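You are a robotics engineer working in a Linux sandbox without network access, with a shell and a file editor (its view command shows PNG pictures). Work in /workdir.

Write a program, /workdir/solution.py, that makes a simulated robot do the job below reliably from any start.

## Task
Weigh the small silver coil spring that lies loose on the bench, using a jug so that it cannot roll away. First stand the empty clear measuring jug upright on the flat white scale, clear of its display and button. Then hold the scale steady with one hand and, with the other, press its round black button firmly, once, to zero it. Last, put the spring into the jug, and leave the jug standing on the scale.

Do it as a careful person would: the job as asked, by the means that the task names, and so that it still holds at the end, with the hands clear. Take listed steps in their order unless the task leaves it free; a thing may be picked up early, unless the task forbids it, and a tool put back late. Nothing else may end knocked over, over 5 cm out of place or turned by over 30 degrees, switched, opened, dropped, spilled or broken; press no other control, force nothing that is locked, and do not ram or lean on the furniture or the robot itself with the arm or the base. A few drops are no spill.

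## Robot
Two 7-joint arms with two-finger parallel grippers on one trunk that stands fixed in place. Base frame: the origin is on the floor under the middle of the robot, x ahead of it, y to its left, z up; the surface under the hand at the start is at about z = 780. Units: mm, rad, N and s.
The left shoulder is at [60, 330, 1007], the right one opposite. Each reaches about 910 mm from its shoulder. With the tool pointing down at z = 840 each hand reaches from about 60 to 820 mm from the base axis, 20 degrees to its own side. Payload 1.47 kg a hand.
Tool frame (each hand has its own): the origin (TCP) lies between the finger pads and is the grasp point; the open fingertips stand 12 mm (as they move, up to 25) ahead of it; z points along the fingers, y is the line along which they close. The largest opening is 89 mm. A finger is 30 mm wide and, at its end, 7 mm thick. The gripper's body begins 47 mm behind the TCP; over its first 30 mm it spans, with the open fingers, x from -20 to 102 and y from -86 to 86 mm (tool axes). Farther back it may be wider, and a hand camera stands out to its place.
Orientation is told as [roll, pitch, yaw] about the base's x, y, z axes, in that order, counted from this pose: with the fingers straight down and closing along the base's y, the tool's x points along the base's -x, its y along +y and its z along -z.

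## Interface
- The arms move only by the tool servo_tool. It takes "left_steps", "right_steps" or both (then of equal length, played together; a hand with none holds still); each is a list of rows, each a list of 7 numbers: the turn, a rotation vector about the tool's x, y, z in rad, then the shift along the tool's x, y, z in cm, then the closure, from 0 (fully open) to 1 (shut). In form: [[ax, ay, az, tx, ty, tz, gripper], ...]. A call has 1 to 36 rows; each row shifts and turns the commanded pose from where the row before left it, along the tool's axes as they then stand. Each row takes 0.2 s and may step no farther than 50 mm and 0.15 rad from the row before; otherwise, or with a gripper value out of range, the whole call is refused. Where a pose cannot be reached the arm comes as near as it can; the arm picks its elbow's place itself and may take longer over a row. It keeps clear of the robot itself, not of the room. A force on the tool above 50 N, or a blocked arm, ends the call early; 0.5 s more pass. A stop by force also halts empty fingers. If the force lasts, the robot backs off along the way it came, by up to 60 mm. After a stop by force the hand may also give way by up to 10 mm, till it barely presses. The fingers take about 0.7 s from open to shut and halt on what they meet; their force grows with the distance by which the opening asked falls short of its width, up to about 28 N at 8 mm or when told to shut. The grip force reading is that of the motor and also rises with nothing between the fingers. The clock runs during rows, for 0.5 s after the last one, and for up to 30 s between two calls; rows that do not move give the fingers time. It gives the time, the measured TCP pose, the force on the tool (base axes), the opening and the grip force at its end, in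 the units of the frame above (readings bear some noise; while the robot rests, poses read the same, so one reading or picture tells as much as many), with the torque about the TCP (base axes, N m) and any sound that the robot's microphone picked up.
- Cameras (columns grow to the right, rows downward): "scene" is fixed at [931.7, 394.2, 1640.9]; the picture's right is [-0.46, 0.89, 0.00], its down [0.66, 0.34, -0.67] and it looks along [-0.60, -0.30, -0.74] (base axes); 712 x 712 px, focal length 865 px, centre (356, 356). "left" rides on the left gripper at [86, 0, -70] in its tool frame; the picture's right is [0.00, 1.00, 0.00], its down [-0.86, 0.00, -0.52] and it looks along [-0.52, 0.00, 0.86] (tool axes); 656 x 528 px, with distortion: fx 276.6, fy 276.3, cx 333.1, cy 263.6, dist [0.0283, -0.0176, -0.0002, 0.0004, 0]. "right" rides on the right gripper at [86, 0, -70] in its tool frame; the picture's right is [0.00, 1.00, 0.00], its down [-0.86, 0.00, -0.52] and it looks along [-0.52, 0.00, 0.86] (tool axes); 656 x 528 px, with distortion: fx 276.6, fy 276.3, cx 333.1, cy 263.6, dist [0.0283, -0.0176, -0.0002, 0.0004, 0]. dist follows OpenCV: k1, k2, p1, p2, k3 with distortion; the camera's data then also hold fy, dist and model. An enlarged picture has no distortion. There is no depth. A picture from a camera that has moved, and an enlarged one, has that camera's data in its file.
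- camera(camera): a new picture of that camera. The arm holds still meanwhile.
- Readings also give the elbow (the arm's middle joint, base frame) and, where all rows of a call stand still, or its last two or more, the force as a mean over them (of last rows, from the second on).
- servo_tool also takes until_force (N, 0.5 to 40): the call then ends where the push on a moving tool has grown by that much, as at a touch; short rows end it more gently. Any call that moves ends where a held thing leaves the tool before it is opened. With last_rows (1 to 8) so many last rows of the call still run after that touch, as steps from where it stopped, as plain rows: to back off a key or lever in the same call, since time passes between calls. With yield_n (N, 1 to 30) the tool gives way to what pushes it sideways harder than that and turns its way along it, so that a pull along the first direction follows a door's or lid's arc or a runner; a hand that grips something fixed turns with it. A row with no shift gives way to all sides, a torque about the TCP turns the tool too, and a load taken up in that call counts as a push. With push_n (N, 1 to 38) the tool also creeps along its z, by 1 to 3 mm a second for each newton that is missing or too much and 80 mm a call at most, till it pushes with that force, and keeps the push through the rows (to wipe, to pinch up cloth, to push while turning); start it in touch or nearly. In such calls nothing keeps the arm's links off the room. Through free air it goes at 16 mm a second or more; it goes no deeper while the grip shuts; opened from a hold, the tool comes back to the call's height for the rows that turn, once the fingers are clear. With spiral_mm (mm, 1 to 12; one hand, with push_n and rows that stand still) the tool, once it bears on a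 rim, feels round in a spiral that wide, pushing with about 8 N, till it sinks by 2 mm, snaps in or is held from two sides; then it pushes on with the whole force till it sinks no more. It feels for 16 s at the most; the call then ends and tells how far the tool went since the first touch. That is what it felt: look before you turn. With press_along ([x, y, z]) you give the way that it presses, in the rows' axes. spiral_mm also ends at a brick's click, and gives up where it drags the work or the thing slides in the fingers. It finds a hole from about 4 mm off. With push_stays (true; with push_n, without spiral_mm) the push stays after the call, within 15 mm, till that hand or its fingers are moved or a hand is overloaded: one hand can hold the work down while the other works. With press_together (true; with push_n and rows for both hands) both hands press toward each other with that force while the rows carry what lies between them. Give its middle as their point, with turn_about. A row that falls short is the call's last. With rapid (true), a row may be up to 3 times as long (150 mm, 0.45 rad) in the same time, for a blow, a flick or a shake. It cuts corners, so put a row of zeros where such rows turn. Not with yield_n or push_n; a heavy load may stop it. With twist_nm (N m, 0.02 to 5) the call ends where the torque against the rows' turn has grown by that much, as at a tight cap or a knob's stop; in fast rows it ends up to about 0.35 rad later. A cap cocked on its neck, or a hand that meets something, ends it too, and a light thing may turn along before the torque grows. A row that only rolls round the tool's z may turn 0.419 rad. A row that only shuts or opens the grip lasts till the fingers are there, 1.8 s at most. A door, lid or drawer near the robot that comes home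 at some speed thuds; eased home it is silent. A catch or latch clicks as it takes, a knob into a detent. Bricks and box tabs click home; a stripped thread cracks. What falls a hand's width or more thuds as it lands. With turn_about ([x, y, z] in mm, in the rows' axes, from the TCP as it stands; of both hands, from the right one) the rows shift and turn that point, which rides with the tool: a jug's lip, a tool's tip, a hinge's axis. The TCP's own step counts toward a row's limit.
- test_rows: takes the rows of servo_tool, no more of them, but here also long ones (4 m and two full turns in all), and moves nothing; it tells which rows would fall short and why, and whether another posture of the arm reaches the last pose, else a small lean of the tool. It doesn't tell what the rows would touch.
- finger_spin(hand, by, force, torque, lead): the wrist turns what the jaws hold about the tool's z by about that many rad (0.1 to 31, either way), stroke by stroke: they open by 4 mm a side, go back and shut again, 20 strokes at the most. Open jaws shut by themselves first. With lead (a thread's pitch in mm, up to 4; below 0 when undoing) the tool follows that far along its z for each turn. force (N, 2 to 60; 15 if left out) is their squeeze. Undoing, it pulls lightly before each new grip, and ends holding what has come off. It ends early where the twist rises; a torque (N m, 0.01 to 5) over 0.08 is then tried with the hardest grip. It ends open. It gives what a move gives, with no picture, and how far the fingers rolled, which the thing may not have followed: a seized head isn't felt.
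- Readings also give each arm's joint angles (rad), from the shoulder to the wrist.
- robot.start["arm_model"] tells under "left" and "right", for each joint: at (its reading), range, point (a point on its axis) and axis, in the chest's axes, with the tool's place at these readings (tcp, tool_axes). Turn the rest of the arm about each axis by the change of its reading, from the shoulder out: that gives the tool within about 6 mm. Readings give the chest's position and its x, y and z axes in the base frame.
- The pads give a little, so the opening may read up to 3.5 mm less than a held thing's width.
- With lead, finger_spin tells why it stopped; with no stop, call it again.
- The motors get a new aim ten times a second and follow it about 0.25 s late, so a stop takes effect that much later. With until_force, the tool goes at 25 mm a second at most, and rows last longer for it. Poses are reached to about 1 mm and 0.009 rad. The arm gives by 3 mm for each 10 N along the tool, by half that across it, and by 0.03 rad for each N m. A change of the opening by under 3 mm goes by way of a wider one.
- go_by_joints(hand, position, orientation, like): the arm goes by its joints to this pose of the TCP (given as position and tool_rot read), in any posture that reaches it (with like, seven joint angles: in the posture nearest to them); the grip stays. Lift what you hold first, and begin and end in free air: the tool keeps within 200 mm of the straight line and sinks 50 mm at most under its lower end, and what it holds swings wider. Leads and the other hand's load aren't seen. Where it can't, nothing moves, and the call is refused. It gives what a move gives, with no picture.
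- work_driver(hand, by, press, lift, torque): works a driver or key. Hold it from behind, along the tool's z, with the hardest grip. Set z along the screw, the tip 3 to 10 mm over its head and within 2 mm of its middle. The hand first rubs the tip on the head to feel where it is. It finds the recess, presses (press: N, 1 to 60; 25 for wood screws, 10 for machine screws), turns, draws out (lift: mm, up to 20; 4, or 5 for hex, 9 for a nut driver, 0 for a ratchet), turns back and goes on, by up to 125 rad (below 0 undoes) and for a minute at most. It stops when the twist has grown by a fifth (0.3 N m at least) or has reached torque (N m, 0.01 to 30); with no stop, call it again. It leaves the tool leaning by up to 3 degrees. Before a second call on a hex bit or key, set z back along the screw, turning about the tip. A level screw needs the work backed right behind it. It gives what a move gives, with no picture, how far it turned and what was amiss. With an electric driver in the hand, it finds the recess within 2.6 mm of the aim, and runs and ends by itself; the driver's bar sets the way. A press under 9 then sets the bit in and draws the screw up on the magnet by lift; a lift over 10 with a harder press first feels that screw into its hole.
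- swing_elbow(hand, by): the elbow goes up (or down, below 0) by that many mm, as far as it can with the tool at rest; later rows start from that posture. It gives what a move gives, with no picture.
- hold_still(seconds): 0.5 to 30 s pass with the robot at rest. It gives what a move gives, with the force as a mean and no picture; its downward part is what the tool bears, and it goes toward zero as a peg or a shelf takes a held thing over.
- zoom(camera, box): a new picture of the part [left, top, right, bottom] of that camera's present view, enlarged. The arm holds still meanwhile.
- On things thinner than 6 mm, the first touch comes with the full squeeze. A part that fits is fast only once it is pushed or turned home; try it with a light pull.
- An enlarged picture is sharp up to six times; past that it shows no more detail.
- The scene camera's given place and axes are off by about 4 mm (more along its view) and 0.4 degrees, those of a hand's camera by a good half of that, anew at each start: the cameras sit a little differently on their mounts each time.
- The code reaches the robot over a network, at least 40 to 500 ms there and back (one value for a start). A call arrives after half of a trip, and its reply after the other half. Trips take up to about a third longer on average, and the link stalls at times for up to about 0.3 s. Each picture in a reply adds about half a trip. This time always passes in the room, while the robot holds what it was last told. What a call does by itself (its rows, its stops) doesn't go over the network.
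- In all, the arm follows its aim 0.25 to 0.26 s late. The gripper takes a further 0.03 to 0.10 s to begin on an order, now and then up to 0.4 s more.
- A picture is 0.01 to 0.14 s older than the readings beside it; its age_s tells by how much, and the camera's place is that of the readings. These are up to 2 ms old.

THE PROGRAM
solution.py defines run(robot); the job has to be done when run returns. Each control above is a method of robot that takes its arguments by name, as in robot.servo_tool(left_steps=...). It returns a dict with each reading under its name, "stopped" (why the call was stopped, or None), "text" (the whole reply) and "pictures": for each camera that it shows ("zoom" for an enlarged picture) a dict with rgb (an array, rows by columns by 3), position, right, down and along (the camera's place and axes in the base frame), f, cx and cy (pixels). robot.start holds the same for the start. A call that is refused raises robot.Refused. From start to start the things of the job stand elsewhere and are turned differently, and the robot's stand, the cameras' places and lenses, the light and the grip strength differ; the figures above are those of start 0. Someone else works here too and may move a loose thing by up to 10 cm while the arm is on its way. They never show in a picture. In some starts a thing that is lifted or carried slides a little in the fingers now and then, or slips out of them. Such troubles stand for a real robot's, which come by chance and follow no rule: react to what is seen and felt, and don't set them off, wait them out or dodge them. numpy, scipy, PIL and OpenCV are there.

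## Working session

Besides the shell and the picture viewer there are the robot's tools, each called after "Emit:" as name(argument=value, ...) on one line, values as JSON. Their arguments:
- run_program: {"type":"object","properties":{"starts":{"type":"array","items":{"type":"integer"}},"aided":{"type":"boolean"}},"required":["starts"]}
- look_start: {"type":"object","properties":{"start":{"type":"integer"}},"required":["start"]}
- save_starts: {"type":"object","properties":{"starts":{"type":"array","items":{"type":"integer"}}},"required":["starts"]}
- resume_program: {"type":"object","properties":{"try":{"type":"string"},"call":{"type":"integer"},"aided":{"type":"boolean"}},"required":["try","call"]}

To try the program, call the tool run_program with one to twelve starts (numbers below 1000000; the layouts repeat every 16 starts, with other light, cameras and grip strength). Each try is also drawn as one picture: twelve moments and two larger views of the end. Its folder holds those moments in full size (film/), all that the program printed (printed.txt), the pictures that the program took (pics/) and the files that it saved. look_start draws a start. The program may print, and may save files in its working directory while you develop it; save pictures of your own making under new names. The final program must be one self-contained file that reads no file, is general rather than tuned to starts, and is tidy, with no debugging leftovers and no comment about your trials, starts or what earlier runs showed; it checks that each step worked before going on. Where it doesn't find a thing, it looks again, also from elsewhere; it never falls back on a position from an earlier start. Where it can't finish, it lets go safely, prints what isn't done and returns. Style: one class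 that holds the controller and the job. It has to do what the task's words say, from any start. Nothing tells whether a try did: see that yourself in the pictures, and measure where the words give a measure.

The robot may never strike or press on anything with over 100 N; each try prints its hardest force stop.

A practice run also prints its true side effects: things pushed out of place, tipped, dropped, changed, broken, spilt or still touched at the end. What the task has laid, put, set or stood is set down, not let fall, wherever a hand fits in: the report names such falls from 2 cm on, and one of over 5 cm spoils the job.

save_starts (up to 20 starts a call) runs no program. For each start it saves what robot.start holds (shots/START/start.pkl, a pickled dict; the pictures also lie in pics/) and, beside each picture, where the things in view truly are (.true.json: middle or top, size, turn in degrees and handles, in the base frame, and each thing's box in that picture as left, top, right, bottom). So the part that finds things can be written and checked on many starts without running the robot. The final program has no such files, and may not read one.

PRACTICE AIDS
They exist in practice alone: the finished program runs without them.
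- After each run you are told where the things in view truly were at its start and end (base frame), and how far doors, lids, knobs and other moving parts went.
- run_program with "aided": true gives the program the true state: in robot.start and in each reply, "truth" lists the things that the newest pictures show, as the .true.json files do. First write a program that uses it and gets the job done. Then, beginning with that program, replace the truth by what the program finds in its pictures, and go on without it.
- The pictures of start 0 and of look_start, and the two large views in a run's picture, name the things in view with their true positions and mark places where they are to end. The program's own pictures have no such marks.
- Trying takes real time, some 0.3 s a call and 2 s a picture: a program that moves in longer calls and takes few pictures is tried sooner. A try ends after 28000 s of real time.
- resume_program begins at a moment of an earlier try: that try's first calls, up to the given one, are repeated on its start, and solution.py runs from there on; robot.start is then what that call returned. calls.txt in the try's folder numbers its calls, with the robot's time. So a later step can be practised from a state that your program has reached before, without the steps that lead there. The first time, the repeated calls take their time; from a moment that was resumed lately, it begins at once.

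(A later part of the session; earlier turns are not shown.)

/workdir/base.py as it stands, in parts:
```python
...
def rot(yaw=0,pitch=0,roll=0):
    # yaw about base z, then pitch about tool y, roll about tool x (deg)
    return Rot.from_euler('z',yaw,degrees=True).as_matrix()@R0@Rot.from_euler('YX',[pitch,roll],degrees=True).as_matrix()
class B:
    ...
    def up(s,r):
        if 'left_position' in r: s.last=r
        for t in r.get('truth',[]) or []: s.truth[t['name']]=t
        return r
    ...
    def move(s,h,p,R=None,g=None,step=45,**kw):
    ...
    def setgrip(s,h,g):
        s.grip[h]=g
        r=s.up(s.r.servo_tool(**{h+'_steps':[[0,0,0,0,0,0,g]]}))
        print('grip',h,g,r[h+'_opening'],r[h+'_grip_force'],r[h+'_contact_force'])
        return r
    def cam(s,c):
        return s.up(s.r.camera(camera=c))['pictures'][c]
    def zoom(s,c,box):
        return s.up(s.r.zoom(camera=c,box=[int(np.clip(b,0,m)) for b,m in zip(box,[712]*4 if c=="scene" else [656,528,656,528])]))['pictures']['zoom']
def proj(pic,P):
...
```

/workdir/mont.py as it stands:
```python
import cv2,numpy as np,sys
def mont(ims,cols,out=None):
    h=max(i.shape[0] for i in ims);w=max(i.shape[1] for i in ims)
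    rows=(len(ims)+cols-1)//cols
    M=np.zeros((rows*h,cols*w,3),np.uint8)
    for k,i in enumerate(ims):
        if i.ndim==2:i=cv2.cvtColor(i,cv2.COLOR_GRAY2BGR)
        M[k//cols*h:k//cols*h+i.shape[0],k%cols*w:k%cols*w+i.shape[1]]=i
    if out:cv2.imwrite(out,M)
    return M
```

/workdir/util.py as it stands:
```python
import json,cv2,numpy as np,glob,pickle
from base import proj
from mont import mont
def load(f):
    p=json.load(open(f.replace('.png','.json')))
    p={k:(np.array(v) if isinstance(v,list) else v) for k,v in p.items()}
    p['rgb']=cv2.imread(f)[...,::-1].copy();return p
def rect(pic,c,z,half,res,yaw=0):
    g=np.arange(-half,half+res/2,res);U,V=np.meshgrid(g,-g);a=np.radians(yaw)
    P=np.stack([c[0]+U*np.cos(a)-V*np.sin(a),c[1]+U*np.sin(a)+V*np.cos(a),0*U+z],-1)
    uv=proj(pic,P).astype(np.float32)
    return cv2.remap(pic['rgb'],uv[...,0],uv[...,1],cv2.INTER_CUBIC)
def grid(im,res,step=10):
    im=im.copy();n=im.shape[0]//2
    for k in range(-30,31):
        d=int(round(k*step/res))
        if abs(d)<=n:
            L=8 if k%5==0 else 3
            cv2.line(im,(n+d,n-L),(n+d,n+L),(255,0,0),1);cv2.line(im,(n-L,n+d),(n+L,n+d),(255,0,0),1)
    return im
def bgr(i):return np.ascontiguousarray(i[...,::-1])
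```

View /workdir/pics/a.png

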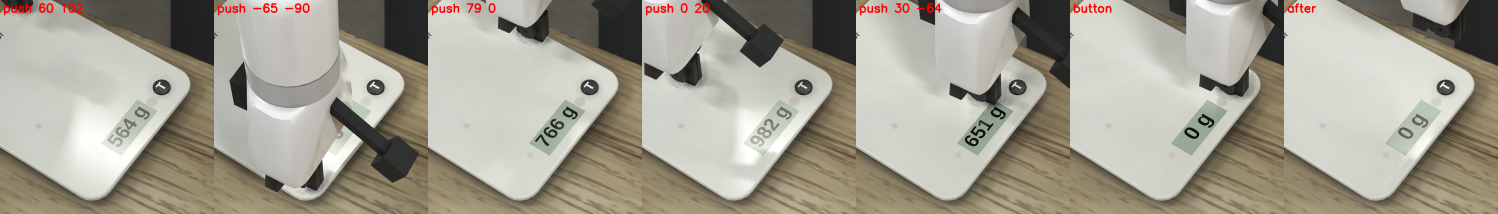

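View /workdir/pics/b.png

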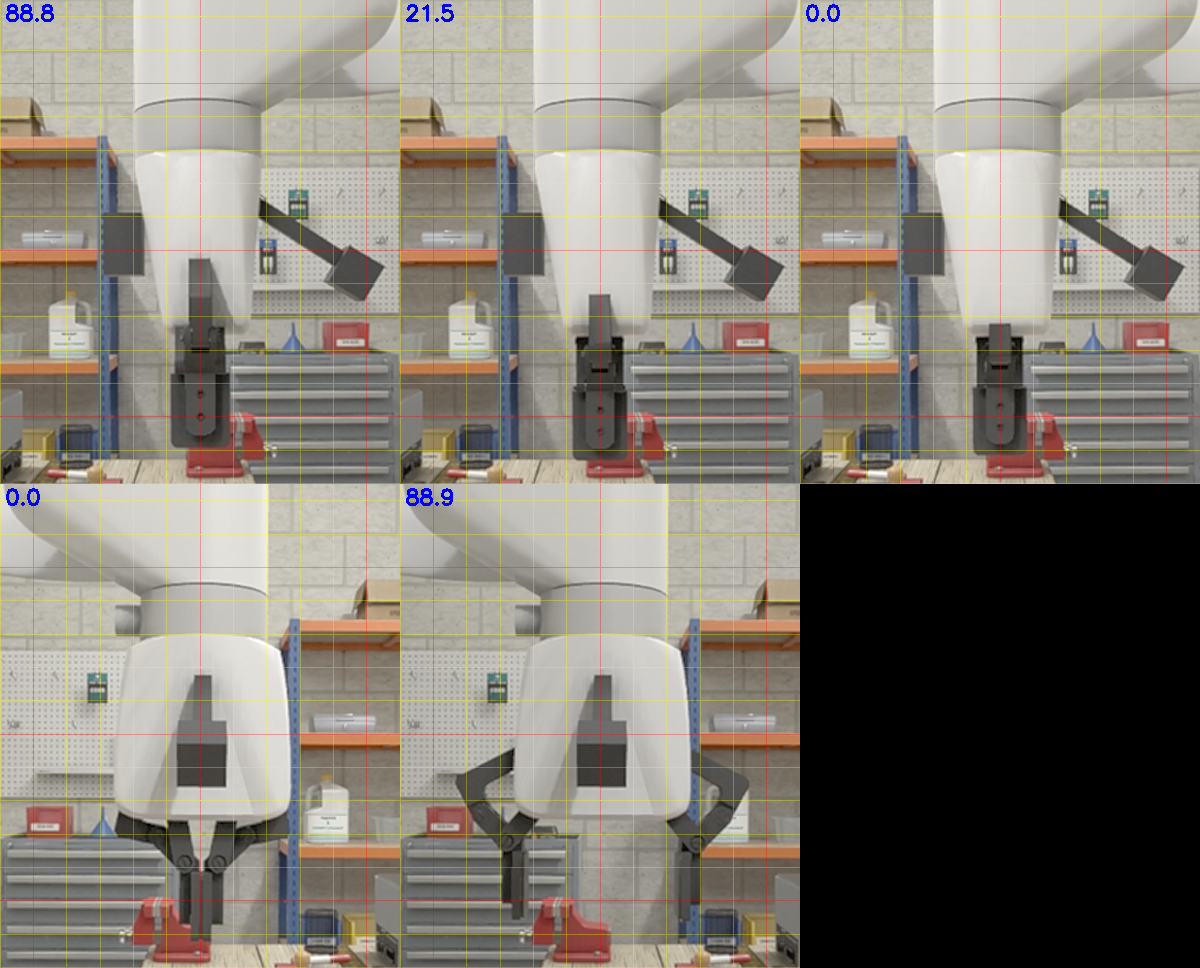

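```bash
cd /workdir; cat base.py > solution.py; cat >> solution.py <<'E'
def u(a): return np.array([np.cos(np.radians(a)),np.sin(np.radians(a)),0])
def run(robot):
    b=B(robot); T=b.truth
    sy=T['parts scale']['yaw']; S=np.array(T['parts scale']['centre']); S[2]=798
    def sp(x,y,z=0): return S+x*u(sy)+y*u(sy+90)+[0,0,z]
    sc=robot.start['pictures']['scene']
    def disp(tag):
        c=proj(sc,sp(0,-60)); z=b.zoom('scene',[c[0]-90,c[1]-90,c[0]+90,c[1]+90]); print('PIC',tag)
        im=z['rgb'][...,::-1].copy(); cv2.putText(im,tag,(10,40),0,1.3,(0,0,255),3); b.n+=1; cv2.imwrite(f'd{b.n:02d}.png',im)
    b.move('left',[400,350,1150],rot(90))
    for x,y,R in [(0,103,rot(sy-180-180)),(-62,-88,rot(-90,0,0)),(30,-72,rot(sy-360))]:
        p=sp(x,y,25)
        b.move('right',p+[0,0,130],rot(-90),g=1)
        b.move('right',p+[0,0,30],R,g=1)
        r=b.move('right',p-[0,0,20],R,step=4,until_force=4)
        r=b.up(robot.servo_tool(right_steps=[[0,0,0,0,0,0,1]]*8,push_n=10,push_stays=True)); print(r['right_position'],r['right_contact_force'])
        disp('push %d %d'%(x,y))
        z=b.cam('right'); b.n+=1; cv2.imwrite(f'd{b.n:02d}.png',z['rgb'][...,::-1])
        print(robot.hold_still(seconds=1)['right_contact_force'])
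        b.move('right',p+[0,0,30],R,g=1)
    b.move('right',[450,-250,1100],rot(-90),g=0.4)
    jy=T['measuring jug']['yaw']; J=np.array(T['measuring jug']['centre'])-13.5*u(jy); J[2]=780
    C=np.array(T['coil spring']['centre']); cy=T['coil spring']['yaw']
    phi=jy+90
    G=J+56*u(phi)+[0,0,128]
    b.move('left',G+[0,0,80],rot(phi-90),g=0.5)
    b.move('left',G,None,step=15)
    b.setgrip('left',1)
    b.move('left',G+[0,0,45],None,step=15)
    P=sp(0,18)
    phi=180
    G2=P+56*u(phi)+[0,0,128]
    b.move('left',G2+[0,0,25],rot(phi-90),step=25)
    r=b.move('left',G2+[0,0,-6],None,step=4,until_force=3)
    b.setgrip('left',0.5)
    b.move('left',G2+[0,0,90],None,step=25)
    b.move('left',[400,350,1100],None)
    disp('jug')
    b.move('right',C+[0,0,100],rot(cy-180))
    b.cam('right'); C=np.array(T['coil spring']['centre']); print(T['coil spring'])
    b.move('right',[C[0],C[1],780+27],None,step=15)
    b.setgrip('right',1);b.cam('right')
    b.move('right',[C[0],C[1],1030],None,step=25);b.cam('right');print(T['coil spring'])
    jy=T['measuring jug']['yaw']; J=np.array(T['measuring jug']['centre'])-13.5*u(jy); J[2]=798
    print(T['measuring jug'])
    b.move('right',J+[0,0,200],rot(jy-90-180),step=25);b.cam('right')
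    b.move('right',J+[0,0,115],None,step=15);b.cam('right')
    b.move('right',J+[0,0,40],None,step=2,until_force=2.5);b.cam('right');b.cam('scene');print(T['measuring jug'],T['coil spring'],b.last['right_position'])
    disp('in')
    b.move('right',J+[0,0,115],None,step=15)
    b.setgrip('right',.6)
    b.move('right',J+[0,0,250],None,step=25);b.cam('right')
    disp('end')
E
```

```text
(no output)
```

Emit:
run_program(starts=[0], aided=true)

```text
start 0: the program ran to its end; ended at 93 s after 57 calls; force stops 0; side effects: none; picture: runs/006_start0/film.png
truly, at the start (base frame, mm): measuring jug middle [562.0, 341.0, 852.0], turned 57.0 degrees; parts scale pan top [455.0, 0.0, 798.0], turned 174.0 degrees; parts scale middle [457.0, 18.0, 789.0], turned 174.0 degrees; parts scale tare button middle [412.0, 109.0, 799.0], slid to -0.0 (shut 0.0, open 2.0); coil spring middle [475.0, -201.0, 791.0], turned -14.0 degrees
truly, at the end (base frame, mm): measuring jug middle [448.0, 15.0, 870.0], turned 93.0 degrees; parts scale pan top [455.0, 0.0, 798.0], turned 174.0 degrees; parts scale middle [457.0, 18.0, 789.0], turned 174.0 degrees; parts scale tare button middle [412.0, 109.0, 799.0], slid to -0.0 (shut 0.0, open 2.0); coil spring middle [441.0, 0.0, 813.0], turned 8.0 degrees; inner red case latch middle [742.0, 375.0, 864.0], turned to 0.0 degrees (shut 0.0, open 110.0); thread tape spool middle [551.0, -320.0, 787.0], turned -90.0 degrees
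truly, parts that move: parts scale tare button slides from 0 (shut) to 2 (open) mm: -0 at the start, -0 to -0 on the way, -0 at the end; inner red case latch turns from 0 (shut) to 110 (open) degrees: 0 at the start, 0 to 0 on the way, 0 at the end; carton end flap turns from -70 (shut) to 40 (open) degrees: -0.1 at the start, -0.1 to -0.1 on the way, -0.1 at the end; carton top flap turns from -60 (shut) to 65 (open) degrees: 0 at the start, 0 to 0 on the way, 0 at the end; bit case latch turns from 0 (shut) to 100 (open) degrees: -0 at the start, -0 to -0 on the way, -0 at the end; outer red case latch turns from 0 (shut) to 110 (open) degrees: 0 at the start, 0 to 0 on the way, 0 at the end; red case lid turns from 0 (shut) to 100 (open) degrees: -0 at the start, -0 to -0 on the way, -0 at the end; bit case lid turns from 0 (shut) to 100 (open) degrees: -0 at the start, -0 to -0 on the way, -0 at the end
 [-0.7, 0.0, -0.4] open 44.8
grip left 1 6.0 27.9 [0.3, -0.7, 2.9]
move left [507.7 360.2 953. ] err [-0.4  2.4 -0.8]  stop None F [-0.8, 0.2, -0.2] open 5.6
move left [3.991e+02 1.000e-01 9.510e+02] err [-3.3 -0.1  0.9] [ 0.004  0.002 -0.004] stop None F [-0.6, 0.6, -3.2] open 5.6
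move left [3.991e+02 1.000e-01 9.200e+02] err [-0.7  1.3 11.3]  stop stopped in row 7 (left hand): the force on the tool changed by as much F [0.1, 0.7, -0.7] open 5.6
grip left 0.5 44.1 0.0 [-0.9, -0.2, 1.0]
move left [3.991e+02 1.000e-01 1.016e+03] err [-0.7  1.  -3. ]  stop None F [-0.2, -0.1, -0.5] open 44.1
move left [ 400  350 1100] err [-0.8 -4.2  0.6]  stop None F [0.7, -0.2, -0.2] open 44.1
PIC jug
move right [ 475. -201.  891.] err [ 3.3  0.7 -8.2] [-0.005 -0.002 -0.007] stop None F [0.4, -0.3, 0.7] open 53.3
{'name': 'coil spring', 'centre': [475.0, -201.0, 791.0], 'size': [36.0, 22.0, 22.0], 'yaw': -14.0, 'tilt': 17, 'foot_top_z': [776.0, 805.0]}
move right [ 475. -201.  807.] err [ 3.5  1.  -4.8]  stop None F [-2.0, -0.1, 6.8] open 54.0
grip right 1 21.8 27.7 [-3.2, -4.3, 15.6]
move right [ 475. -201. 1030.] err [ 3.5  0.  -8.6]  stop None F [0.4, 0.4, 0.0] open 21.8
{'name': 'coil spring', 'centre': [473.0, -200.0, 1007.0], 'size': [36.0, 22.0, 22.0], 'yaw': -14.0, 'tilt': 14, 'foot_top_z': [993.0, 1021.0]}
{'name': 'measuring jug', 'centre': [448.0, 14.0, 870.0], 'size': [173.0, 120.0, 145.0], 'yaw': 94.0, 'tilt': 0, 'foot_top_z': [798.0, 943.0], 'handles': [[443.0, 94.0, 878.0]]}
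move right [4.489e+02 5.000e-01 9.980e+02] err [ 4.3  0.6 -9.2] [-0.004 -0.004 -0.01 ] stop None F [0.0, 0.6, -0.2] open 21.8
move right [4.489e+02 5.000e-01 9.130e+02] err [ 3.8  1.4 -7.4]  stop None F [0.1, -0.7, 1.0] open 21.8
move right [4.489e+02 5.000e-01 8.380e+02] err [ 4.9  0.8 67.3]  stop stopped in row 2 (right hand): the force on the tool changed by as muc F [-0.2, -0.5, 0.0] open 21.8
{'name': 'measuring jug', 'centre': [448.0, 15.0, 871.0], 'size': [173.0, 120.0, 145.0], 'yaw': 93.0, 'tilt': 0, 'foot_top_z': [798.0, 943.0], 'handles': [[444.0, 95.0, 878.0]]} {'name': 'coil spring', 'centre': [448.0, 1.0, 891.0], 'size': [36.0, 22.0, 22.0], 'yaw': 4.0, 'tilt': 14, 'foot_top_z': [877.0, 905.0]} [453.8, 1.3, 905.3]
PIC in
move right [4.489e+02 5.000e-01 9.130e+02] err [-1.3 -0.5 -0.3]  stop None F [-0.7, 0.0, 0.5] open 21.8
grip right 0.6 35.8 0.1 [0.2, -0.4, -0.3]
move right [4.489e+02 5.000e-01 1.048e+03] err [-2.4  0.9 -0.4]  stop None F [0.5, -0.7, -1.4] open 35.8
PIC end
```

```bash
cd /workdir; head -22 runs/006_start0/printed.txt | cut -c1-200; python3 -c "
from util import *
fs=sorted(glob.glob('runs/006_start0/d*.png'))
g=sorted(glob.glob('runs/006_start0/pics/*right.png'))[4:]+sorted(glob.glob('runs/006_start0/pics/*scene.png'))[1:]
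mont([cv2.resize(cv2.imread(f),(360,320),interpolation=cv2.INTER_AREA) for f in fs+g],5,'pics/a.png')"
```

```text
move left [ 400  350 1150] err [-0.9  1.2 -0.2] [0.    0.    0.003] stop None F [0.4, 0.4, -0.1] open 88.6
move right [446.2 -84.4 953. ] err [-0.6  1.1 -1.4] [-0.003 -0.002 -0.003] stop None F [0.2, -0.2, 0.2] open 0.1
move right [446.2 -84.4 853. ] err [0.9 1.6 1.9] [-0.002  0.002  0.   ] stop None F [0.8, 0.5, -0.2] open 0.1
move right [446.2 -84.4 803. ] err [-0.7  0.6 19.2] [0.    0.002 0.003] stop stopped in row 10 (right hand): the force on the tool changed by as mu F [-0.6, -1.4, 1.0] open 0.1
[445.9, -83.5, 822.1] [-4.5, -2.3, 11.2]
PIC push 0 103
[-5.0, -2.6, 11.2]
move right [446.2 -84.4 853. ] err [-1.1 -1.1 -5. ] [-0.003 -0.002 -0.002] stop None F [-0.5, -0.5, 0.2] open 0.1
move right [527.9  99.  953. ] err [ 0.3 -2.5 -4.9] [-0.002 -0.002 -0.   ] stop None F [-0.4, -0.2, -0.3] open 0.1
move right [527.9  99.  853. ] err [ 2.  -2.7 -4.9] [-0.002 -0.002 -0.001] stop None F [0.5, 0.8, 0.3] open 0.1
move right [527.9  99.  803. ] err [ 0.6 -0.4 19. ] [-0.002 -0.002 -0.001] stop stopped in row 9 (right hand): the force on the tool changed by as muc F [0.7, -0.2, 1.0] open 0.1
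[528.6, 98.6, 821.9] [-4.0, -4.4, 9.8]
PIC push -62 -88
[-3.3, -3.5, 9.3]
move right [527.9  99.  853. ] err [ 0.1 -1.4 -4.9] [-0.002 -0.003 -0.002] stop None F [-1.4, -0.3, 1.2] open 0.1
move right [434.7  92.7 953. ] err [-1.  -0.7 -6. ] [ 0.    -0.003 -0.002] stop None F [-0.2, -0.6, 0.4] open 0.1
move right [434.7  92.7 853. ] err [ 0.  -0.8 -6.6] [ 0.002 -0.003 -0.002] stop None F [-0.5, -0.5, -0.4] open 0.1
move right [434.7  92.7 803. ] err [ 0.5  1.  19.4] [ 0.003 -0.002  0.   ] stop stopped in row 9 (right hand): the force on the tool changed by as muc F [-0.4, -0.1, 0.4] open 0.1
[435.2, 94.0, 822.3] [-3.2, -4.9, 10.6]
PIC push 30 -72
[-3.7, -4.6, 10.6]
move right [434.7  92.7 853. ] err [-0.6  0.2 -4.7] [-0.004  0.003  0.   ] stop None F [-0.7, 0.5, -0.5] open 0.1
```

View /workdir/pics/a.png

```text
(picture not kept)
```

```bash
cd /workdir; mkdir -p src
cat > src/head.py <<'E'
"""Weigh a coil spring in a jug: jug onto the scale, zero the scale, spring into the jug.

Lengths are in mm, angles in rad, forces in N; places are in the robot's base frame.
"""
from collections import namedtuple

import cv2
import numpy as np
from scipy import ndimage, optimize
from scipy.spatial import cKDTree
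from scipy.spatial.transform import Rotation

HANDS = ("left", "right")
UP = np.array([0.0, 0.0, 1.0])
BENCH = 780.0

# The hand, in its tool frame.
TOOL_DOWN = np.diag([-1.0, 1.0, -1.0])
CAMERA_AT = np.array([86.0, 0.0, -70.0])
CAMERA_PITCH = 0.544
FULL_OPENING = 89.0
TIP = 24.0
WRIST = 247.0

Pose = namedtuple("Pose", "p R")


def heading(angle):
    """The level unit vector at this angle from the base's x."""
    return np.array([np.cos(angle), np.sin(angle), 0.0])


def turn(vector):
    """The matrix of a rotation vector."""
    return Rotation.from_rotvec(vector).as_matrix()


def wrap(angle):
    return (angle + np.pi) % (2 * np.pi) - np.pi


def attitude(yaw, lean=0.0, toward=0.0):
    """Tool axes: fingers down, turned by yaw, then the wrist leant over toward a heading."""
    return turn(lean * heading(toward + np.pi / 2)) @ turn(yaw * UP) @ TOOL_DOWN


def split_attitude(axes):
    """The yaw and the lean (a level rotation vector) that make up these tool axes."""
    swing = np.cross(UP, -axes[:, 2])
    size = np.linalg.norm(swing)
    lean = swing * (np.arctan2(size, -axes[2, 2]) / max(size, 1e-9))
    upright = turn(-lean) @ axes @ TOOL_DOWN
    return np.arctan2(upright[1, 0], upright[0, 0]), lean


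def project(picture, points):
    """The pixels at which a picture shows these points."""
    rays = np.asarray(points, float) - picture["position"]
    depth = np.maximum(rays @ picture["along"], 1e-3)
    x, y = rays @ picture["right"] / depth, rays @ picture["down"] / depth
    if picture.get("dist") is not None:
        k1, k2, p1, p2, k3 = picture["dist"]
        r2 = np.minimum(x * x + y * y, 2.5)
        gain = 1 + r2 * (k1 + r2 * (k2 + r2 * k3))
        x, y = (x * gain + 2 * p1 * x * y + p2 * (r2 + 2 * x * x),
                y * gain + 2 * p2 * x * y + p1 * (r2 + 2 * y * y))
    return np.stack([picture["cx"] + picture["f"] * x,
                     picture["cy"] + picture.get("fy", picture["f"]) * y], -1)
E
cat > src/collect.py <<'E'

import pickle
class Job:
    def __init__(self, robot):
        self.robot = robot
        self.state = robot.start
        self.grip = dict.fromkeys(HANDS, 0.0)
        self.log=[]
        self.truth={t['name']:t for t in robot.start.get('truth',[])}
    def call(self, control, **arguments):
        reply = getattr(self.robot, control)(**arguments)
        if "left_position" in reply:
            self.state = reply
        for t in reply.get('truth',[]): self.truth[t['name']]=t
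        return reply
    def pose(self, hand):
        axes = Rotation.from_euler("xyz", self.state[hand + "_tool_rot"]).as_matrix() @ TOOL_DOWN
        return Pose(np.array(self.state[hand + "_position"], float), axes)
    def bearing(self, hand, pose):
        wrist = pose.p - WRIST * pose.R[:, 2] - self.robot.start["arm_model"][hand]["point"][0]
        return np.arctan2(wrist[1], wrist[0])
    def line(self, hand, start, goal, step=45):
        yaw0, lean0 = split_attitude(start.R); yaw1, lean1 = split_attitude(goal.R)
        sign=np.sign(self.robot.start["arm_model"][hand]["axis"][6][2])
        t0=sign*self.state[hand+'_joint angles'][6]
        b0,b1=self.bearing(hand,start),self.bearing(hand,goal)
        want=wrap(yaw1-b1-np.pi)-t0+b1-b0
        dy=want+wrap(yaw1-yaw0-want)
        n=int(max(1,np.ceil(np.linalg.norm(goal.p-start.p)/step),np.ceil(np.hypot(dy,np.linalg.norm(lean1-lean0))/.135)))
        s=np.arange(1,n+1)[:,None]/n
        return [Pose(p,R) for p,R in zip(start.p+s*(goal.p-start.p),turn(lean0+s*(lean1-lean0))@turn((yaw0+s*dy)*UP)@TOOL_DOWN)]
    def move(self,goals):
        rows={};paths={}
        for h,g in goals.items():
            a=self.pose(h);rows[h]=[];paths[h]=self.line(h,a,g)
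            for b in paths[h]:
                rows[h].append([*map(float,Rotation.from_matrix(a.R.T@b.R).as_rotvec()),*map(float,a.R.T@(b.p-a.p)/10),self.grip[h]]);a=b
        n=max(map(len,rows.values()))+2
        for h in rows: rows[h]+=[[0]*6+[self.grip[h]]]*(n-len(rows[h]))
        q0={h:self.state[h+'_joint angles'] for h in rows}
        for i in range(0,n,36): r=self.call('servo_tool',**{h+'_steps':rows[h][i:i+36] for h in rows})
        for h,g in goals.items():
            print(h,np.round(self.pose(h).p-g.p,1),r['stopped'],r[h+'_joint angles'])
            self.log.append((h,q0[h],[tuple(x) for x in paths[h]],r[h+'_joint angles']))
    def over(self,c,yaw=np.pi):
        R=attitude(yaw,CAMERA_PITCH,yaw)
        return Pose(np.array(c,float)-R@CAMERA_AT,R)
    def zoom(self,hand,pic,c,half):
        uv=project(pic,np.array(c)+half*np.array([[1,1,0],[1,-1,0],[-1,1,0],[-1,-1,0]]))
        box=np.clip([*uv.min(0),*uv.max(0)],0,[656,528,656,528])
        return self.call('zoom',camera=hand,box=[int(v) for v in box])['pictures']['zoom']
def run(robot):
    j=Job(robot);T=j.truth;D={}
    cam=lambda h:j.call('camera',camera=h)['pictures'][h]
    def keep(n,p): D[n]=(p,dict(T)); return p
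    j.move({'left':j.over([420,330,1260]),'right':j.over([420,-200,1260])})
    L=keep('survey_left',cam('left'));R=keep('survey_right',cam('right'))
    J=np.array(T['measuring jug']['centre'])-13.5*heading(np.radians(T['measuring jug']['yaw']))
    C=np.array(T['coil spring']['centre']);S=np.array(T['parts scale']['centre'])
    keep('spring_far',j.zoom('right',R,C+[8,-5,0],70))
    j.move({'left':j.over([J[0]-20,J[1]+5,1200]),'right':j.over([C[0]-10,C[1]+5,1030])})
    L=keep('jug',cam('left'));keep('jug_zoom',j.zoom('left',L,[J[0],J[1],780],170))
    R=keep('spring',cam('right'));keep('spring_zoom',j.zoom('right',R,C+[-4,6,0],60))
    j.move({'right':j.over([420,-330,1260])})
    j.move({'left':j.over([S[0]-40,S[1],1150])})
    keep('scale',cam('left'))
    pickle.dump((D,j.log,robot.start['arm_model']),open('data.pkl','wb'))
E
cat src/head.py src/collect.py > solution.py
```

```text
(no output)
```

Emit:
run_program(starts=[1,2,3,4,5,6,7,8], aided=true)

```text
start 1: the program ran to its end; ended at 14 s after 12 calls; force stops 0; side effects: none; picture: runs/007_start1/film.png
truly, at the start (base frame, mm): measuring jug middle [432.0, 341.0, 852.0], turned 17.0 degrees; parts scale pan top [506.0, 68.0, 798.0], turned -161.0 degrees; parts scale middle [500.0, 85.0, 789.0], turned -161.0 degrees; parts scale tare button middle [420.0, 149.0, 799.0], slid to -0.0 (shut 0.0, open 2.0); coil spring middle [595.0, -290.0, 791.0], turned -144.0 degrees
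truly, at the end (base frame, mm): measuring jug middle [432.0, 341.0, 852.0], turned 17.0 degrees; parts scale pan top [506.0, 68.0, 798.0], turned -161.0 degrees; parts scale middle [500.0, 85.0, 789.0], turned -161.0 degrees; parts scale tare button middle [420.0, 149.0, 799.0], slid to -0.0 (shut 0.0, open 2.0); coil spring middle [595.0, -290.0, 791.0], turned -144.0 degrees; thread tape spool middle [500.0, -225.0, 787.0], turned -90.0 degrees
truly, parts that move: parts scale tare button slides from 0 (shut) to 2 (open) mm: -0 at the start, -0 to -0 on the way, -0 at the end; bit case latch turns from 0 (shut) to 100 (open) degrees: -0 at the start, -0 to -0 on the way, -0 at the end; bit case lid turns from 0 (shut) to 100 (open) degrees: -0 at the start, -0 to -0 on the way, -0 at the end; inner red case latch turns from 0 (shut) to 110 (open) degrees: 0 at the start, 0 to 0 on the way, 0 at the end
left [-0.1  0.8  0.3] None [0.164, -0.946, -0.091, 2.428, -0.136, 1.114, 0.117]
right [ 0.2 -0.2 -0.1] None [0.047, -0.864, 0.297, 2.36, 0.075, 1.093, 0.284]
left [ 0.5 -0.1 -0.8] None [0.14, -1.087, -0.124, 2.653, -0.155, 1.033, 0.096]
right [-2.3  1.  -1.3] None [-0.161, -0.141, 0.258, 2.56, -0.087, 0.18, 0.192]
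right [-0.2  0.   0.9] None [-0.056, -0.939, 0.035, 2.426, 0.04, 1.11, -0.033]
left [-2.7 -1.5  0. ] None [0.127, -0.531, 0.536, 2.426, -0.094, 0.738, 0.712]

start 2: the program ran to its end; ended at 16 s after 12 calls; force stops 0; side effects: none; picture: runs/007_start2/film.png
truly, at the start (base frame, mm): measuring jug middle [600.0, 339.0, 852.0], turned 106.0 degrees; parts scale pan top [505.0, 74.0, 798.0], turned 52.0 degrees; parts scale middle [519.0, 63.0, 789.0], turned 52.0 degrees; parts scale tare button middle [621.0, 53.0, 799.0], slid to -0.0 (shut 0.0, open 2.0); coil spring middle [635.0, -329.0, 791.0], turned 164.0 degrees
truly, at the end (base frame, mm): measuring jug middle [600.0, 339.0, 852.0], turned 106.0 degrees; parts scale pan top [505.0, 74.0, 798.0], turned 52.0 degrees; parts scale middle [519.0, 63.0, 789.0], turned 52.0 degrees; parts scale tare button middle [621.0, 53.0, 799.0], slid to -0.0 (shut 0.0, open 2.0); coil spring middle [635.0, -329.0, 791.0], turned 164.0 degrees; thread tape spool middle [550.0, -245.0, 787.0], turned -90.0 degrees
truly, parts that move: parts scale tare button slides from 0 (shut) to 2 (open) mm: -0 at the start, -0 to -0 on the way, -0 at the end; bit case latch turns from 0 (shut) to 100 (open) degrees: -0 at the start, -0 to -0 on the way, -0 at the end; inner red case latch turns from 0 (shut) to 110 (open) degrees: 0 at the start, 0 to 0 on the way, 0 at the end; bit case lid turns from 0 (shut) to 100 (open) degrees: -0 at the start, -0 to -0 on the way, -0 at the end; outer red case latch turns from 0 (shut) to 110 (open) degrees: 0 at the start, 0 to 0 on the way, 0 at the end; red case lid turns from 0 (shut) to 100 (open) degrees: -0 at the start, -0 to -0 on the way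, -0 at the end
left [-0.   0.5  0.4] None [-0.003, -0.935, 0.0, 2.424, 0.002, 1.112, -0.003]
right [ 0.5 -0.3  0.5] None [0.056, -0.862, 0.29, 2.36, 0.072, 1.093, 0.288]
left [1.9 0.5 4. ] None [-0.002, -0.363, -0.002, 2.238, 0.005, 0.721, -0.005]
right [-1.6 -0.2  1.7] None [-0.106, -0.023, 0.115, 2.426, -0.023, 0.197, 0.037]
right [ 0.6 -0.3 -1.6] None [-0.068, -0.941, 0.04, 2.435, 0.051, 1.101, -0.045]
left [-4.1  0.5 -2.8] None [0.051, -0.44, 0.62, 2.353, -0.124, 0.721, 0.754]

start 3: the program ran to its end; ended at 18 s after 12 calls; force stops 0; side effects: none; picture: runs/007_start3/film.png
truly, at the start (base frame, mm): measuring jug middle [489.0, 197.0, 852.0], turned -136.0 degrees; parts scale pan top [548.0, -171.0, 798.0], turned -82.0 degrees; parts scale middle [530.0, -173.0, 789.0], turned -82.0 degrees; parts scale tare button middle [453.0, -240.0, 799.0], slid to -0.0 (shut 0.0, open 2.0); coil spring middle [487.0, -402.0, 791.0], turned -165.0 degrees
truly, at the end (base frame, mm): measuring jug middle [489.0, 197.0, 852.0], turned -136.0 degrees; parts scale pan top [548.0, -171.0, 798.0], turned -82.0 degrees; parts scale middle [530.0, -173.0, 789.0], turned -82.0 degrees; parts scale tare button middle [453.0, -240.0, 799.0], slid to -0.0 (shut 0.0, open 2.0); coil spring middle [487.0, -402.0, 791.0], turned -165.0 degrees; thread tape spool middle [500.0, -493.0, 787.0], turned -90.0 degrees; bit case latch middle [692.0, -461.0, 825.0], turned to -0.0 degrees (shut 0.0, open 100.0)
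truly, parts that move: parts scale tare button slides from 0 (shut) to 2 (open) mm: -0 at the start, -0 to -0 on the way, -0 at the end; bit case latch turns from 0 (shut) to 100 (open) degrees: -0 at the start, -0 to -0 on the way, -0 at the end; bit case lid turns from 0 (shut) to 100 (open) degrees: -0 at the start, -0 to -0 on the way, -0 at the end; inner red case latch turns from 0 (shut) to 110 (open) degrees: 0 at the start, 0 to 0 on the way, 0 at the end
left [0.3 1.4 0.7] None [-0.098, -0.941, 0.051, 2.428, 0.077, 1.108, -0.075]
right [-0.4 -0.4 -0.5] None [0.272, -0.824, 0.166, 2.358, -0.101, 1.101, 0.44]
left [-3.2 -0.6 -0.3] None [-0.079, -0.726, 0.367, 2.456, 0.145, 0.85, 0.201]
right [-0.1  0.5  1.9] None [0.141, -0.569, -0.428, 2.875, -0.293, 0.276, -0.024]
right [ 0.8  0.6 -0.2] None [0.199, -0.944, -0.108, 2.426, -0.162, 1.117, 0.143]
left [ 3.6 -0.6 -3.3] None [-1.265, -0.579, 2.039, 1.541, 0.091, 0.967, 0.902]

start 4: the program ran to its end; ended at 17 s after 12 calls; force stops 0; side effects: none; picture: runs/007_start4/film.png
truly, at the start (base frame, mm): measuring jug middle [532.0, 490.0, 852.0], turned 17.0 degrees; parts scale pan top [492.0, 116.0, 798.0], turned -80.0 degrees; parts scale middle [474.0, 113.0, 789.0], turned -80.0 degrees; parts scale tare button middle [399.0, 44.0, 799.0], slid to -0.0 (shut 0.0, open 2.0); coil spring middle [420.0, -59.0, 791.0], turned -129.0 degrees
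truly, at the end (base frame, mm): measuring jug middle [532.0, 490.0, 852.0], turned 17.0 degrees; parts scale pan top [492.0, 116.0, 798.0], turned -80.0 degrees; parts scale middle [474.0, 113.0, 789.0], turned -80.0 degrees; parts scale tare button middle [399.0, 44.0, 799.0], slid to -0.0 (shut 0.0, open 2.0); coil spring middle [420.0, -59.0, 791.0], turned -129.0 degrees; thread tape spool middle [500.0, -228.0, 787.0], turned -90.0 degrees
truly, parts that move: parts scale tare button slides from 0 (shut) to 2 (open) mm: -0 at the start, -0 to -0 on the way, -0 at the end; inner red case latch turns from 0 (shut) to 110 (open) degrees: 0 at the start, 0 to 0 on the way, 0 at the end; outer red case latch turns from 0 (shut) to 110 (open) degrees: 0 at the start, 0 to 0 on the way, 0 at the end; red case lid turns from 0 (shut) to 100 (open) degrees: -0 at the start, -0 to -0 on the way, -0 at the end
left [-0.3  1.   0. ] None [0.099, -0.942, -0.056, 2.429, -0.082, 1.112, 0.07]
right [-0.2 -0.3  1.1] None [0.187, -0.836, 0.216, 2.356, -0.037, 1.096, 0.384]
left [-0.2  0.3  2.8] None [0.143, -0.614, -0.501, 2.351, -0.138, 0.824, -0.288]
right [-2.  -0.7  0.6] None [0.016, -0.496, 0.857, 2.667, -0.093, 0.449, 0.949]
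right [ 2.2  1.4 -2. ] None [0.138, -0.934, -0.07, 2.428, -0.115, 1.107, 0.106]
left [-0.8 -0.6 -2. ] None [0.194, -0.66, 0.456, 2.531, -0.044, 0.768, 0.653]

start 5: the program ran to its end; ended at 19 s after 12 calls; force stops 0; side effects: none; picture: runs/007_start5/film.png
truly, at the start (base frame, mm): measuring jug middle [601.0, 414.0, 852.0], turned 90.0 degrees; parts scale pan top [581.0, 168.0, 798.0], turned -128.0 degrees; parts scale middle [567.0, 179.0, 789.0], turned -128.0 degrees; parts scale tare button middle [465.0, 189.0, 799.0], slid to -0.0 (shut 0.0, open 2.0); coil spring middle [368.0, 154.0, 791.0], turned -26.0 degrees; thread tape spool middle [500.0, -97.0, 787.0], turned -90.0 degrees
truly, at the end (base frame, mm): measuring jug middle [601.0, 414.0, 852.0], turned 90.0 degrees; parts scale pan top [581.0, 168.0, 798.0], turned -128.0 degrees; parts scale middle [567.0, 179.0, 789.0], turned -128.0 degrees; parts scale tare button middle [465.0, 189.0, 799.0], slid to -0.0 (shut 0.0, open 2.0); coil spring middle [368.0, 154.0, 791.0], turned -26.0 degrees; thread tape spool middle [500.0, -97.0, 787.0], turned -90.0 degrees; inner red case latch middle [742.0, 425.0, 864.0], turned to 0.0 degrees (shut 0.0, open 110.0)
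truly, parts that move: parts scale tare button slides from 0 (shut) to 2 (open) mm: -0 at the start, -0 to -0 on the way, -0 at the end; inner red case latch turns from 0 (shut) to 110 (open) degrees: 0 at the start, 0 to 0 on the way, 0 at the end; red case lid turns from 0 (shut) to 100 (open) degrees: -0 at the start, -0 to -0 on the way, -0 at the end; outer red case latch turns from 0 (shut) to 110 (open) degrees: 0 at the start, 0 to 0 on the way, 0 at the end
left [-0.2  1.5  0.4] None [-0.12, -0.941, 0.063, 2.426, 0.094, 1.115, -0.084]
right [-0.5 -0.2 -0.7] None [0.105, -0.85, 0.264, 2.358, 0.028, 1.098, 0.328]
left [ 0.2 -3.7 -0.9] None [-0.117, -0.353, -0.054, 2.239, 0.106, 0.721, -0.237]
right [ 0.2 -0.7  1.2] None [-0.778, -0.546, 1.888, 2.028, 0.012, 0.717, 1.204]
right [ 1.4 -0.7 -2.9] None [0.14, -0.942, -0.08, 2.436, -0.115, 1.101, 0.101]
left [0.1 2.4 1.8] None [-0.061, -0.476, 0.419, 2.429, 0.003, 0.637, 0.36]

start 6: the program ran to its end; ended at 15 s after 12 calls; force stops 0; side effects: none; picture: runs/007_start6/film.png
truly, at the start (base frame, mm): measuring jug middle [538.0, 629.0, 852.0], turned -136.0 degrees; parts scale pan top [467.0, 185.0, 798.0], turned -133.0 degrees; parts scale middle [454.0, 197.0, 789.0], turned -133.0 degrees; parts scale tare button middle [354.0, 215.0, 799.0], slid to -0.0 (shut 0.0, open 2.0); coil spring middle [493.0, -188.0, 791.0], turned -78.0 degrees
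truly, at the end (base frame, mm): measuring jug middle [538.0, 629.0, 852.0], turned -136.0 degrees; parts scale pan top [467.0, 185.0, 798.0], turned -133.0 degrees; parts scale middle [454.0, 197.0, 789.0], turned -133.0 degrees; parts scale tare button middle [354.0, 215.0, 799.0], slid to -0.0 (shut 0.0, open 2.0); coil spring middle [493.0, -188.0, 791.0], turned -78.0 degrees; thread tape spool middle [500.0, -78.0, 787.0], turned -90.0 degrees
truly, parts that move: parts scale tare button slides from 0 (shut) to 2 (open) mm: -0 at the start, -0 to -0 on the way, -0 at the end; outer red case latch turns from 0 (shut) to 110 (open) degrees: 0 at the start, 0 to 0 on the way, 0 at the end; bit case latch turns from 0 (shut) to 100 (open) degrees: -0 at the start, -0 to -0 on the way, -0 at the end; inner red case latch turns from 0 (shut) to 110 (open) degrees: 0 at the start, 0 to 0 on the way, 0 at the end; red case lid turns from 0 (shut) to 100 (open) degrees: -0 at the start, -0 to -0 on the way, -0 at the end; bit case lid turns from 0 (shut) to 100 (open) degrees: -0 at the start, -0 to -0 on the way, -0 at the end
left [1.4 0.3 0.3] None [0.066, -0.935, -0.037, 2.426, -0.054, 1.105, 0.045]
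right [-0.8  1.6  0.5] None [0.157, -0.843, 0.237, 2.36, -0.01, 1.093, 0.367]
left [-2.3  1.5  1.5] None [0.283, -0.244, -0.946, 1.991, 0.183, 0.873, -0.782]
right [-1.3 -0.5  0.9] None [-0.019, -0.45, 0.461, 2.775, -0.119, 0.281, 0.557]
right [-0.2 -0.1  0.3] None [0.101, -0.937, -0.056, 2.423, -0.082, 1.115, 0.073]
left [-0.5 -3.  -3. ] None [0.178, -0.906, 0.305, 2.702, 0.028, 0.817, 0.417]

start 7: the program ran to its end; ended at 14 s after 12 calls; force stops 0; side effects: none; picture: runs/007_start7/film.png
truly, at the start (base frame, mm): measuring jug middle [492.0, 349.0, 852.0], turned -36.0 degrees; parts scale pan top [468.0, -50.0, 798.0], turned -90.0 degrees; parts scale middle [450.0, -50.0, 789.0], turned -90.0 degrees; parts scale tare button middle [364.0, -105.0, 799.0], slid to -0.0 (shut 0.0, open 2.0); coil spring middle [570.0, -223.0, 791.0], turned -29.0 degrees
truly, at the end (base frame, mm): measuring jug middle [492.0, 349.0, 852.0], turned -36.0 degrees; parts scale pan top [468.0, -50.0, 798.0], turned -90.0 degrees; parts scale middle [450.0, -50.0, 789.0], turned -90.0 degrees; parts scale tare button middle [364.0, -105.0, 799.0], slid to -0.0 (shut 0.0, open 2.0); coil spring middle [570.0, -223.0, 791.0], turned -29.0 degrees; thread tape spool middle [370.0, -370.0, 787.0], turned -90.0 degrees
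truly, parts that move: parts scale tare button slides from 0 (shut) to 2 (open) mm: -0 at the start, -0 to -0 on the way, -0 at the end; bit case latch turns from 0 (shut) to 100 (open) degrees: -0 at the start, -0 to -0 on the way, -0 at the end; inner red case latch turns from 0 (shut) to 110 (open) degrees: 0 at the start, 0 to 0 on the way, 0 at the end; bit case lid turns from 0 (shut) to 100 (open) degrees: -0 at the start, -0 to -0 on the way, -0 at the end; outer red case latch turns from 0 (shut) to 110 (open) degrees: 0 at the start, 0 to 0 on the way, 0 at the end
left [-1.  -0.1  0.1] None [0.251, -0.956, -0.136, 2.426, -0.204, 1.127, 0.176]
right [ 0.2 -1.2  0.3] None [-0.023, -0.88, 0.332, 2.356, 0.134, 1.105, 0.236]
left [-0.2 -0.1 -0.5] None [0.232, -0.852, -0.257, 2.545, -0.251, 0.89, 0.11]
right [-0.4  1.   1.1] None [-0.353, -0.216, 0.62, 2.585, -0.134, 0.211, 0.412]
right [-0.1 -3.2 -2.7] None [-0.12, -0.942, 0.054, 2.436, 0.103, 1.107, -0.098]
left [ 3.  -0.1  0.9] None [0.227, -0.234, 0.761, 2.131, -0.365, 0.908, 1.185]

start 8: the program ran to its end; ended at 15 s after 12 calls; force stops 0; side effects: none; picture: runs/007_start8/film.png
truly, at the start (base frame, mm): measuring jug middle [592.0, 261.0, 852.0], turned -83.0 degrees; parts scale pan top [509.0, -47.0, 798.0], turned -112.0 degrees; parts scale middle [492.0, -40.0, 789.0], turned -112.0 degrees; parts scale tare button middle [392.0, -58.0, 799.0], slid to -0.0 (shut 0.0, open 2.0); coil spring middle [392.0, -275.0, 791.0], turned 19.0 degrees
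truly, at the end (base frame, mm): measuring jug middle [592.0, 261.0, 852.0], turned -83.0 degrees; parts scale pan top [509.0, -47.0, 798.0], turned -112.0 degrees; parts scale middle [492.0, -40.0, 789.0], turned -112.0 degrees; parts scale tare button middle [392.0, -58.0, 799.0], slid to -0.0 (shut 0.0, open 2.0); coil spring middle [392.0, -275.0, 791.0], turned 19.0 degrees; thread tape spool middle [461.0, -270.0, 787.0], turned -90.0 degrees
truly, parts that move: parts scale tare button slides from 0 (shut) to 2 (open) mm: -0 at the start, -0 to -0 on the way, -0 at the end; inner red case latch turns from 0 (shut) to 110 (open) degrees: 0 at the start, 0 to 0 on the way, 0 at the end; bit case latch turns from 0 (shut) to 100 (open) degrees: -0 at the start, -0 to -0 on the way, -0 at the end
left [-0.2 -0.5  1. ] None [0.052, -0.939, -0.028, 2.426, -0.044, 1.11, 0.037]
right [-0.1  0.3  0. ] None [0.058, -0.857, 0.293, 2.354, 0.065, 1.101, 0.3]
left [ 0.4 -1.3 -1.5] None [0.049, -0.401, 0.072, 2.283, -0.049, 0.719, 0.15]
right [ 1.  -0.9  0.9] None [0.138, -1.122, 0.218, 3.143, 0.098, 0.585, 0.218]
right [-3.1  1.9 -0.5] None [0.014, -0.949, -0.005, 2.433, -0.005, 1.115, 0.007]
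left [1.9 0.4 0.6] None [0.037, -0.202, 0.86, 2.105, -0.36, 0.852, 1.108]
```

```bash
cd /workdir; sed -i '/print(h,np.round/d' src/collect.py; cat src/head.py src/collect.py > solution.py
```

```text
(no output)
```

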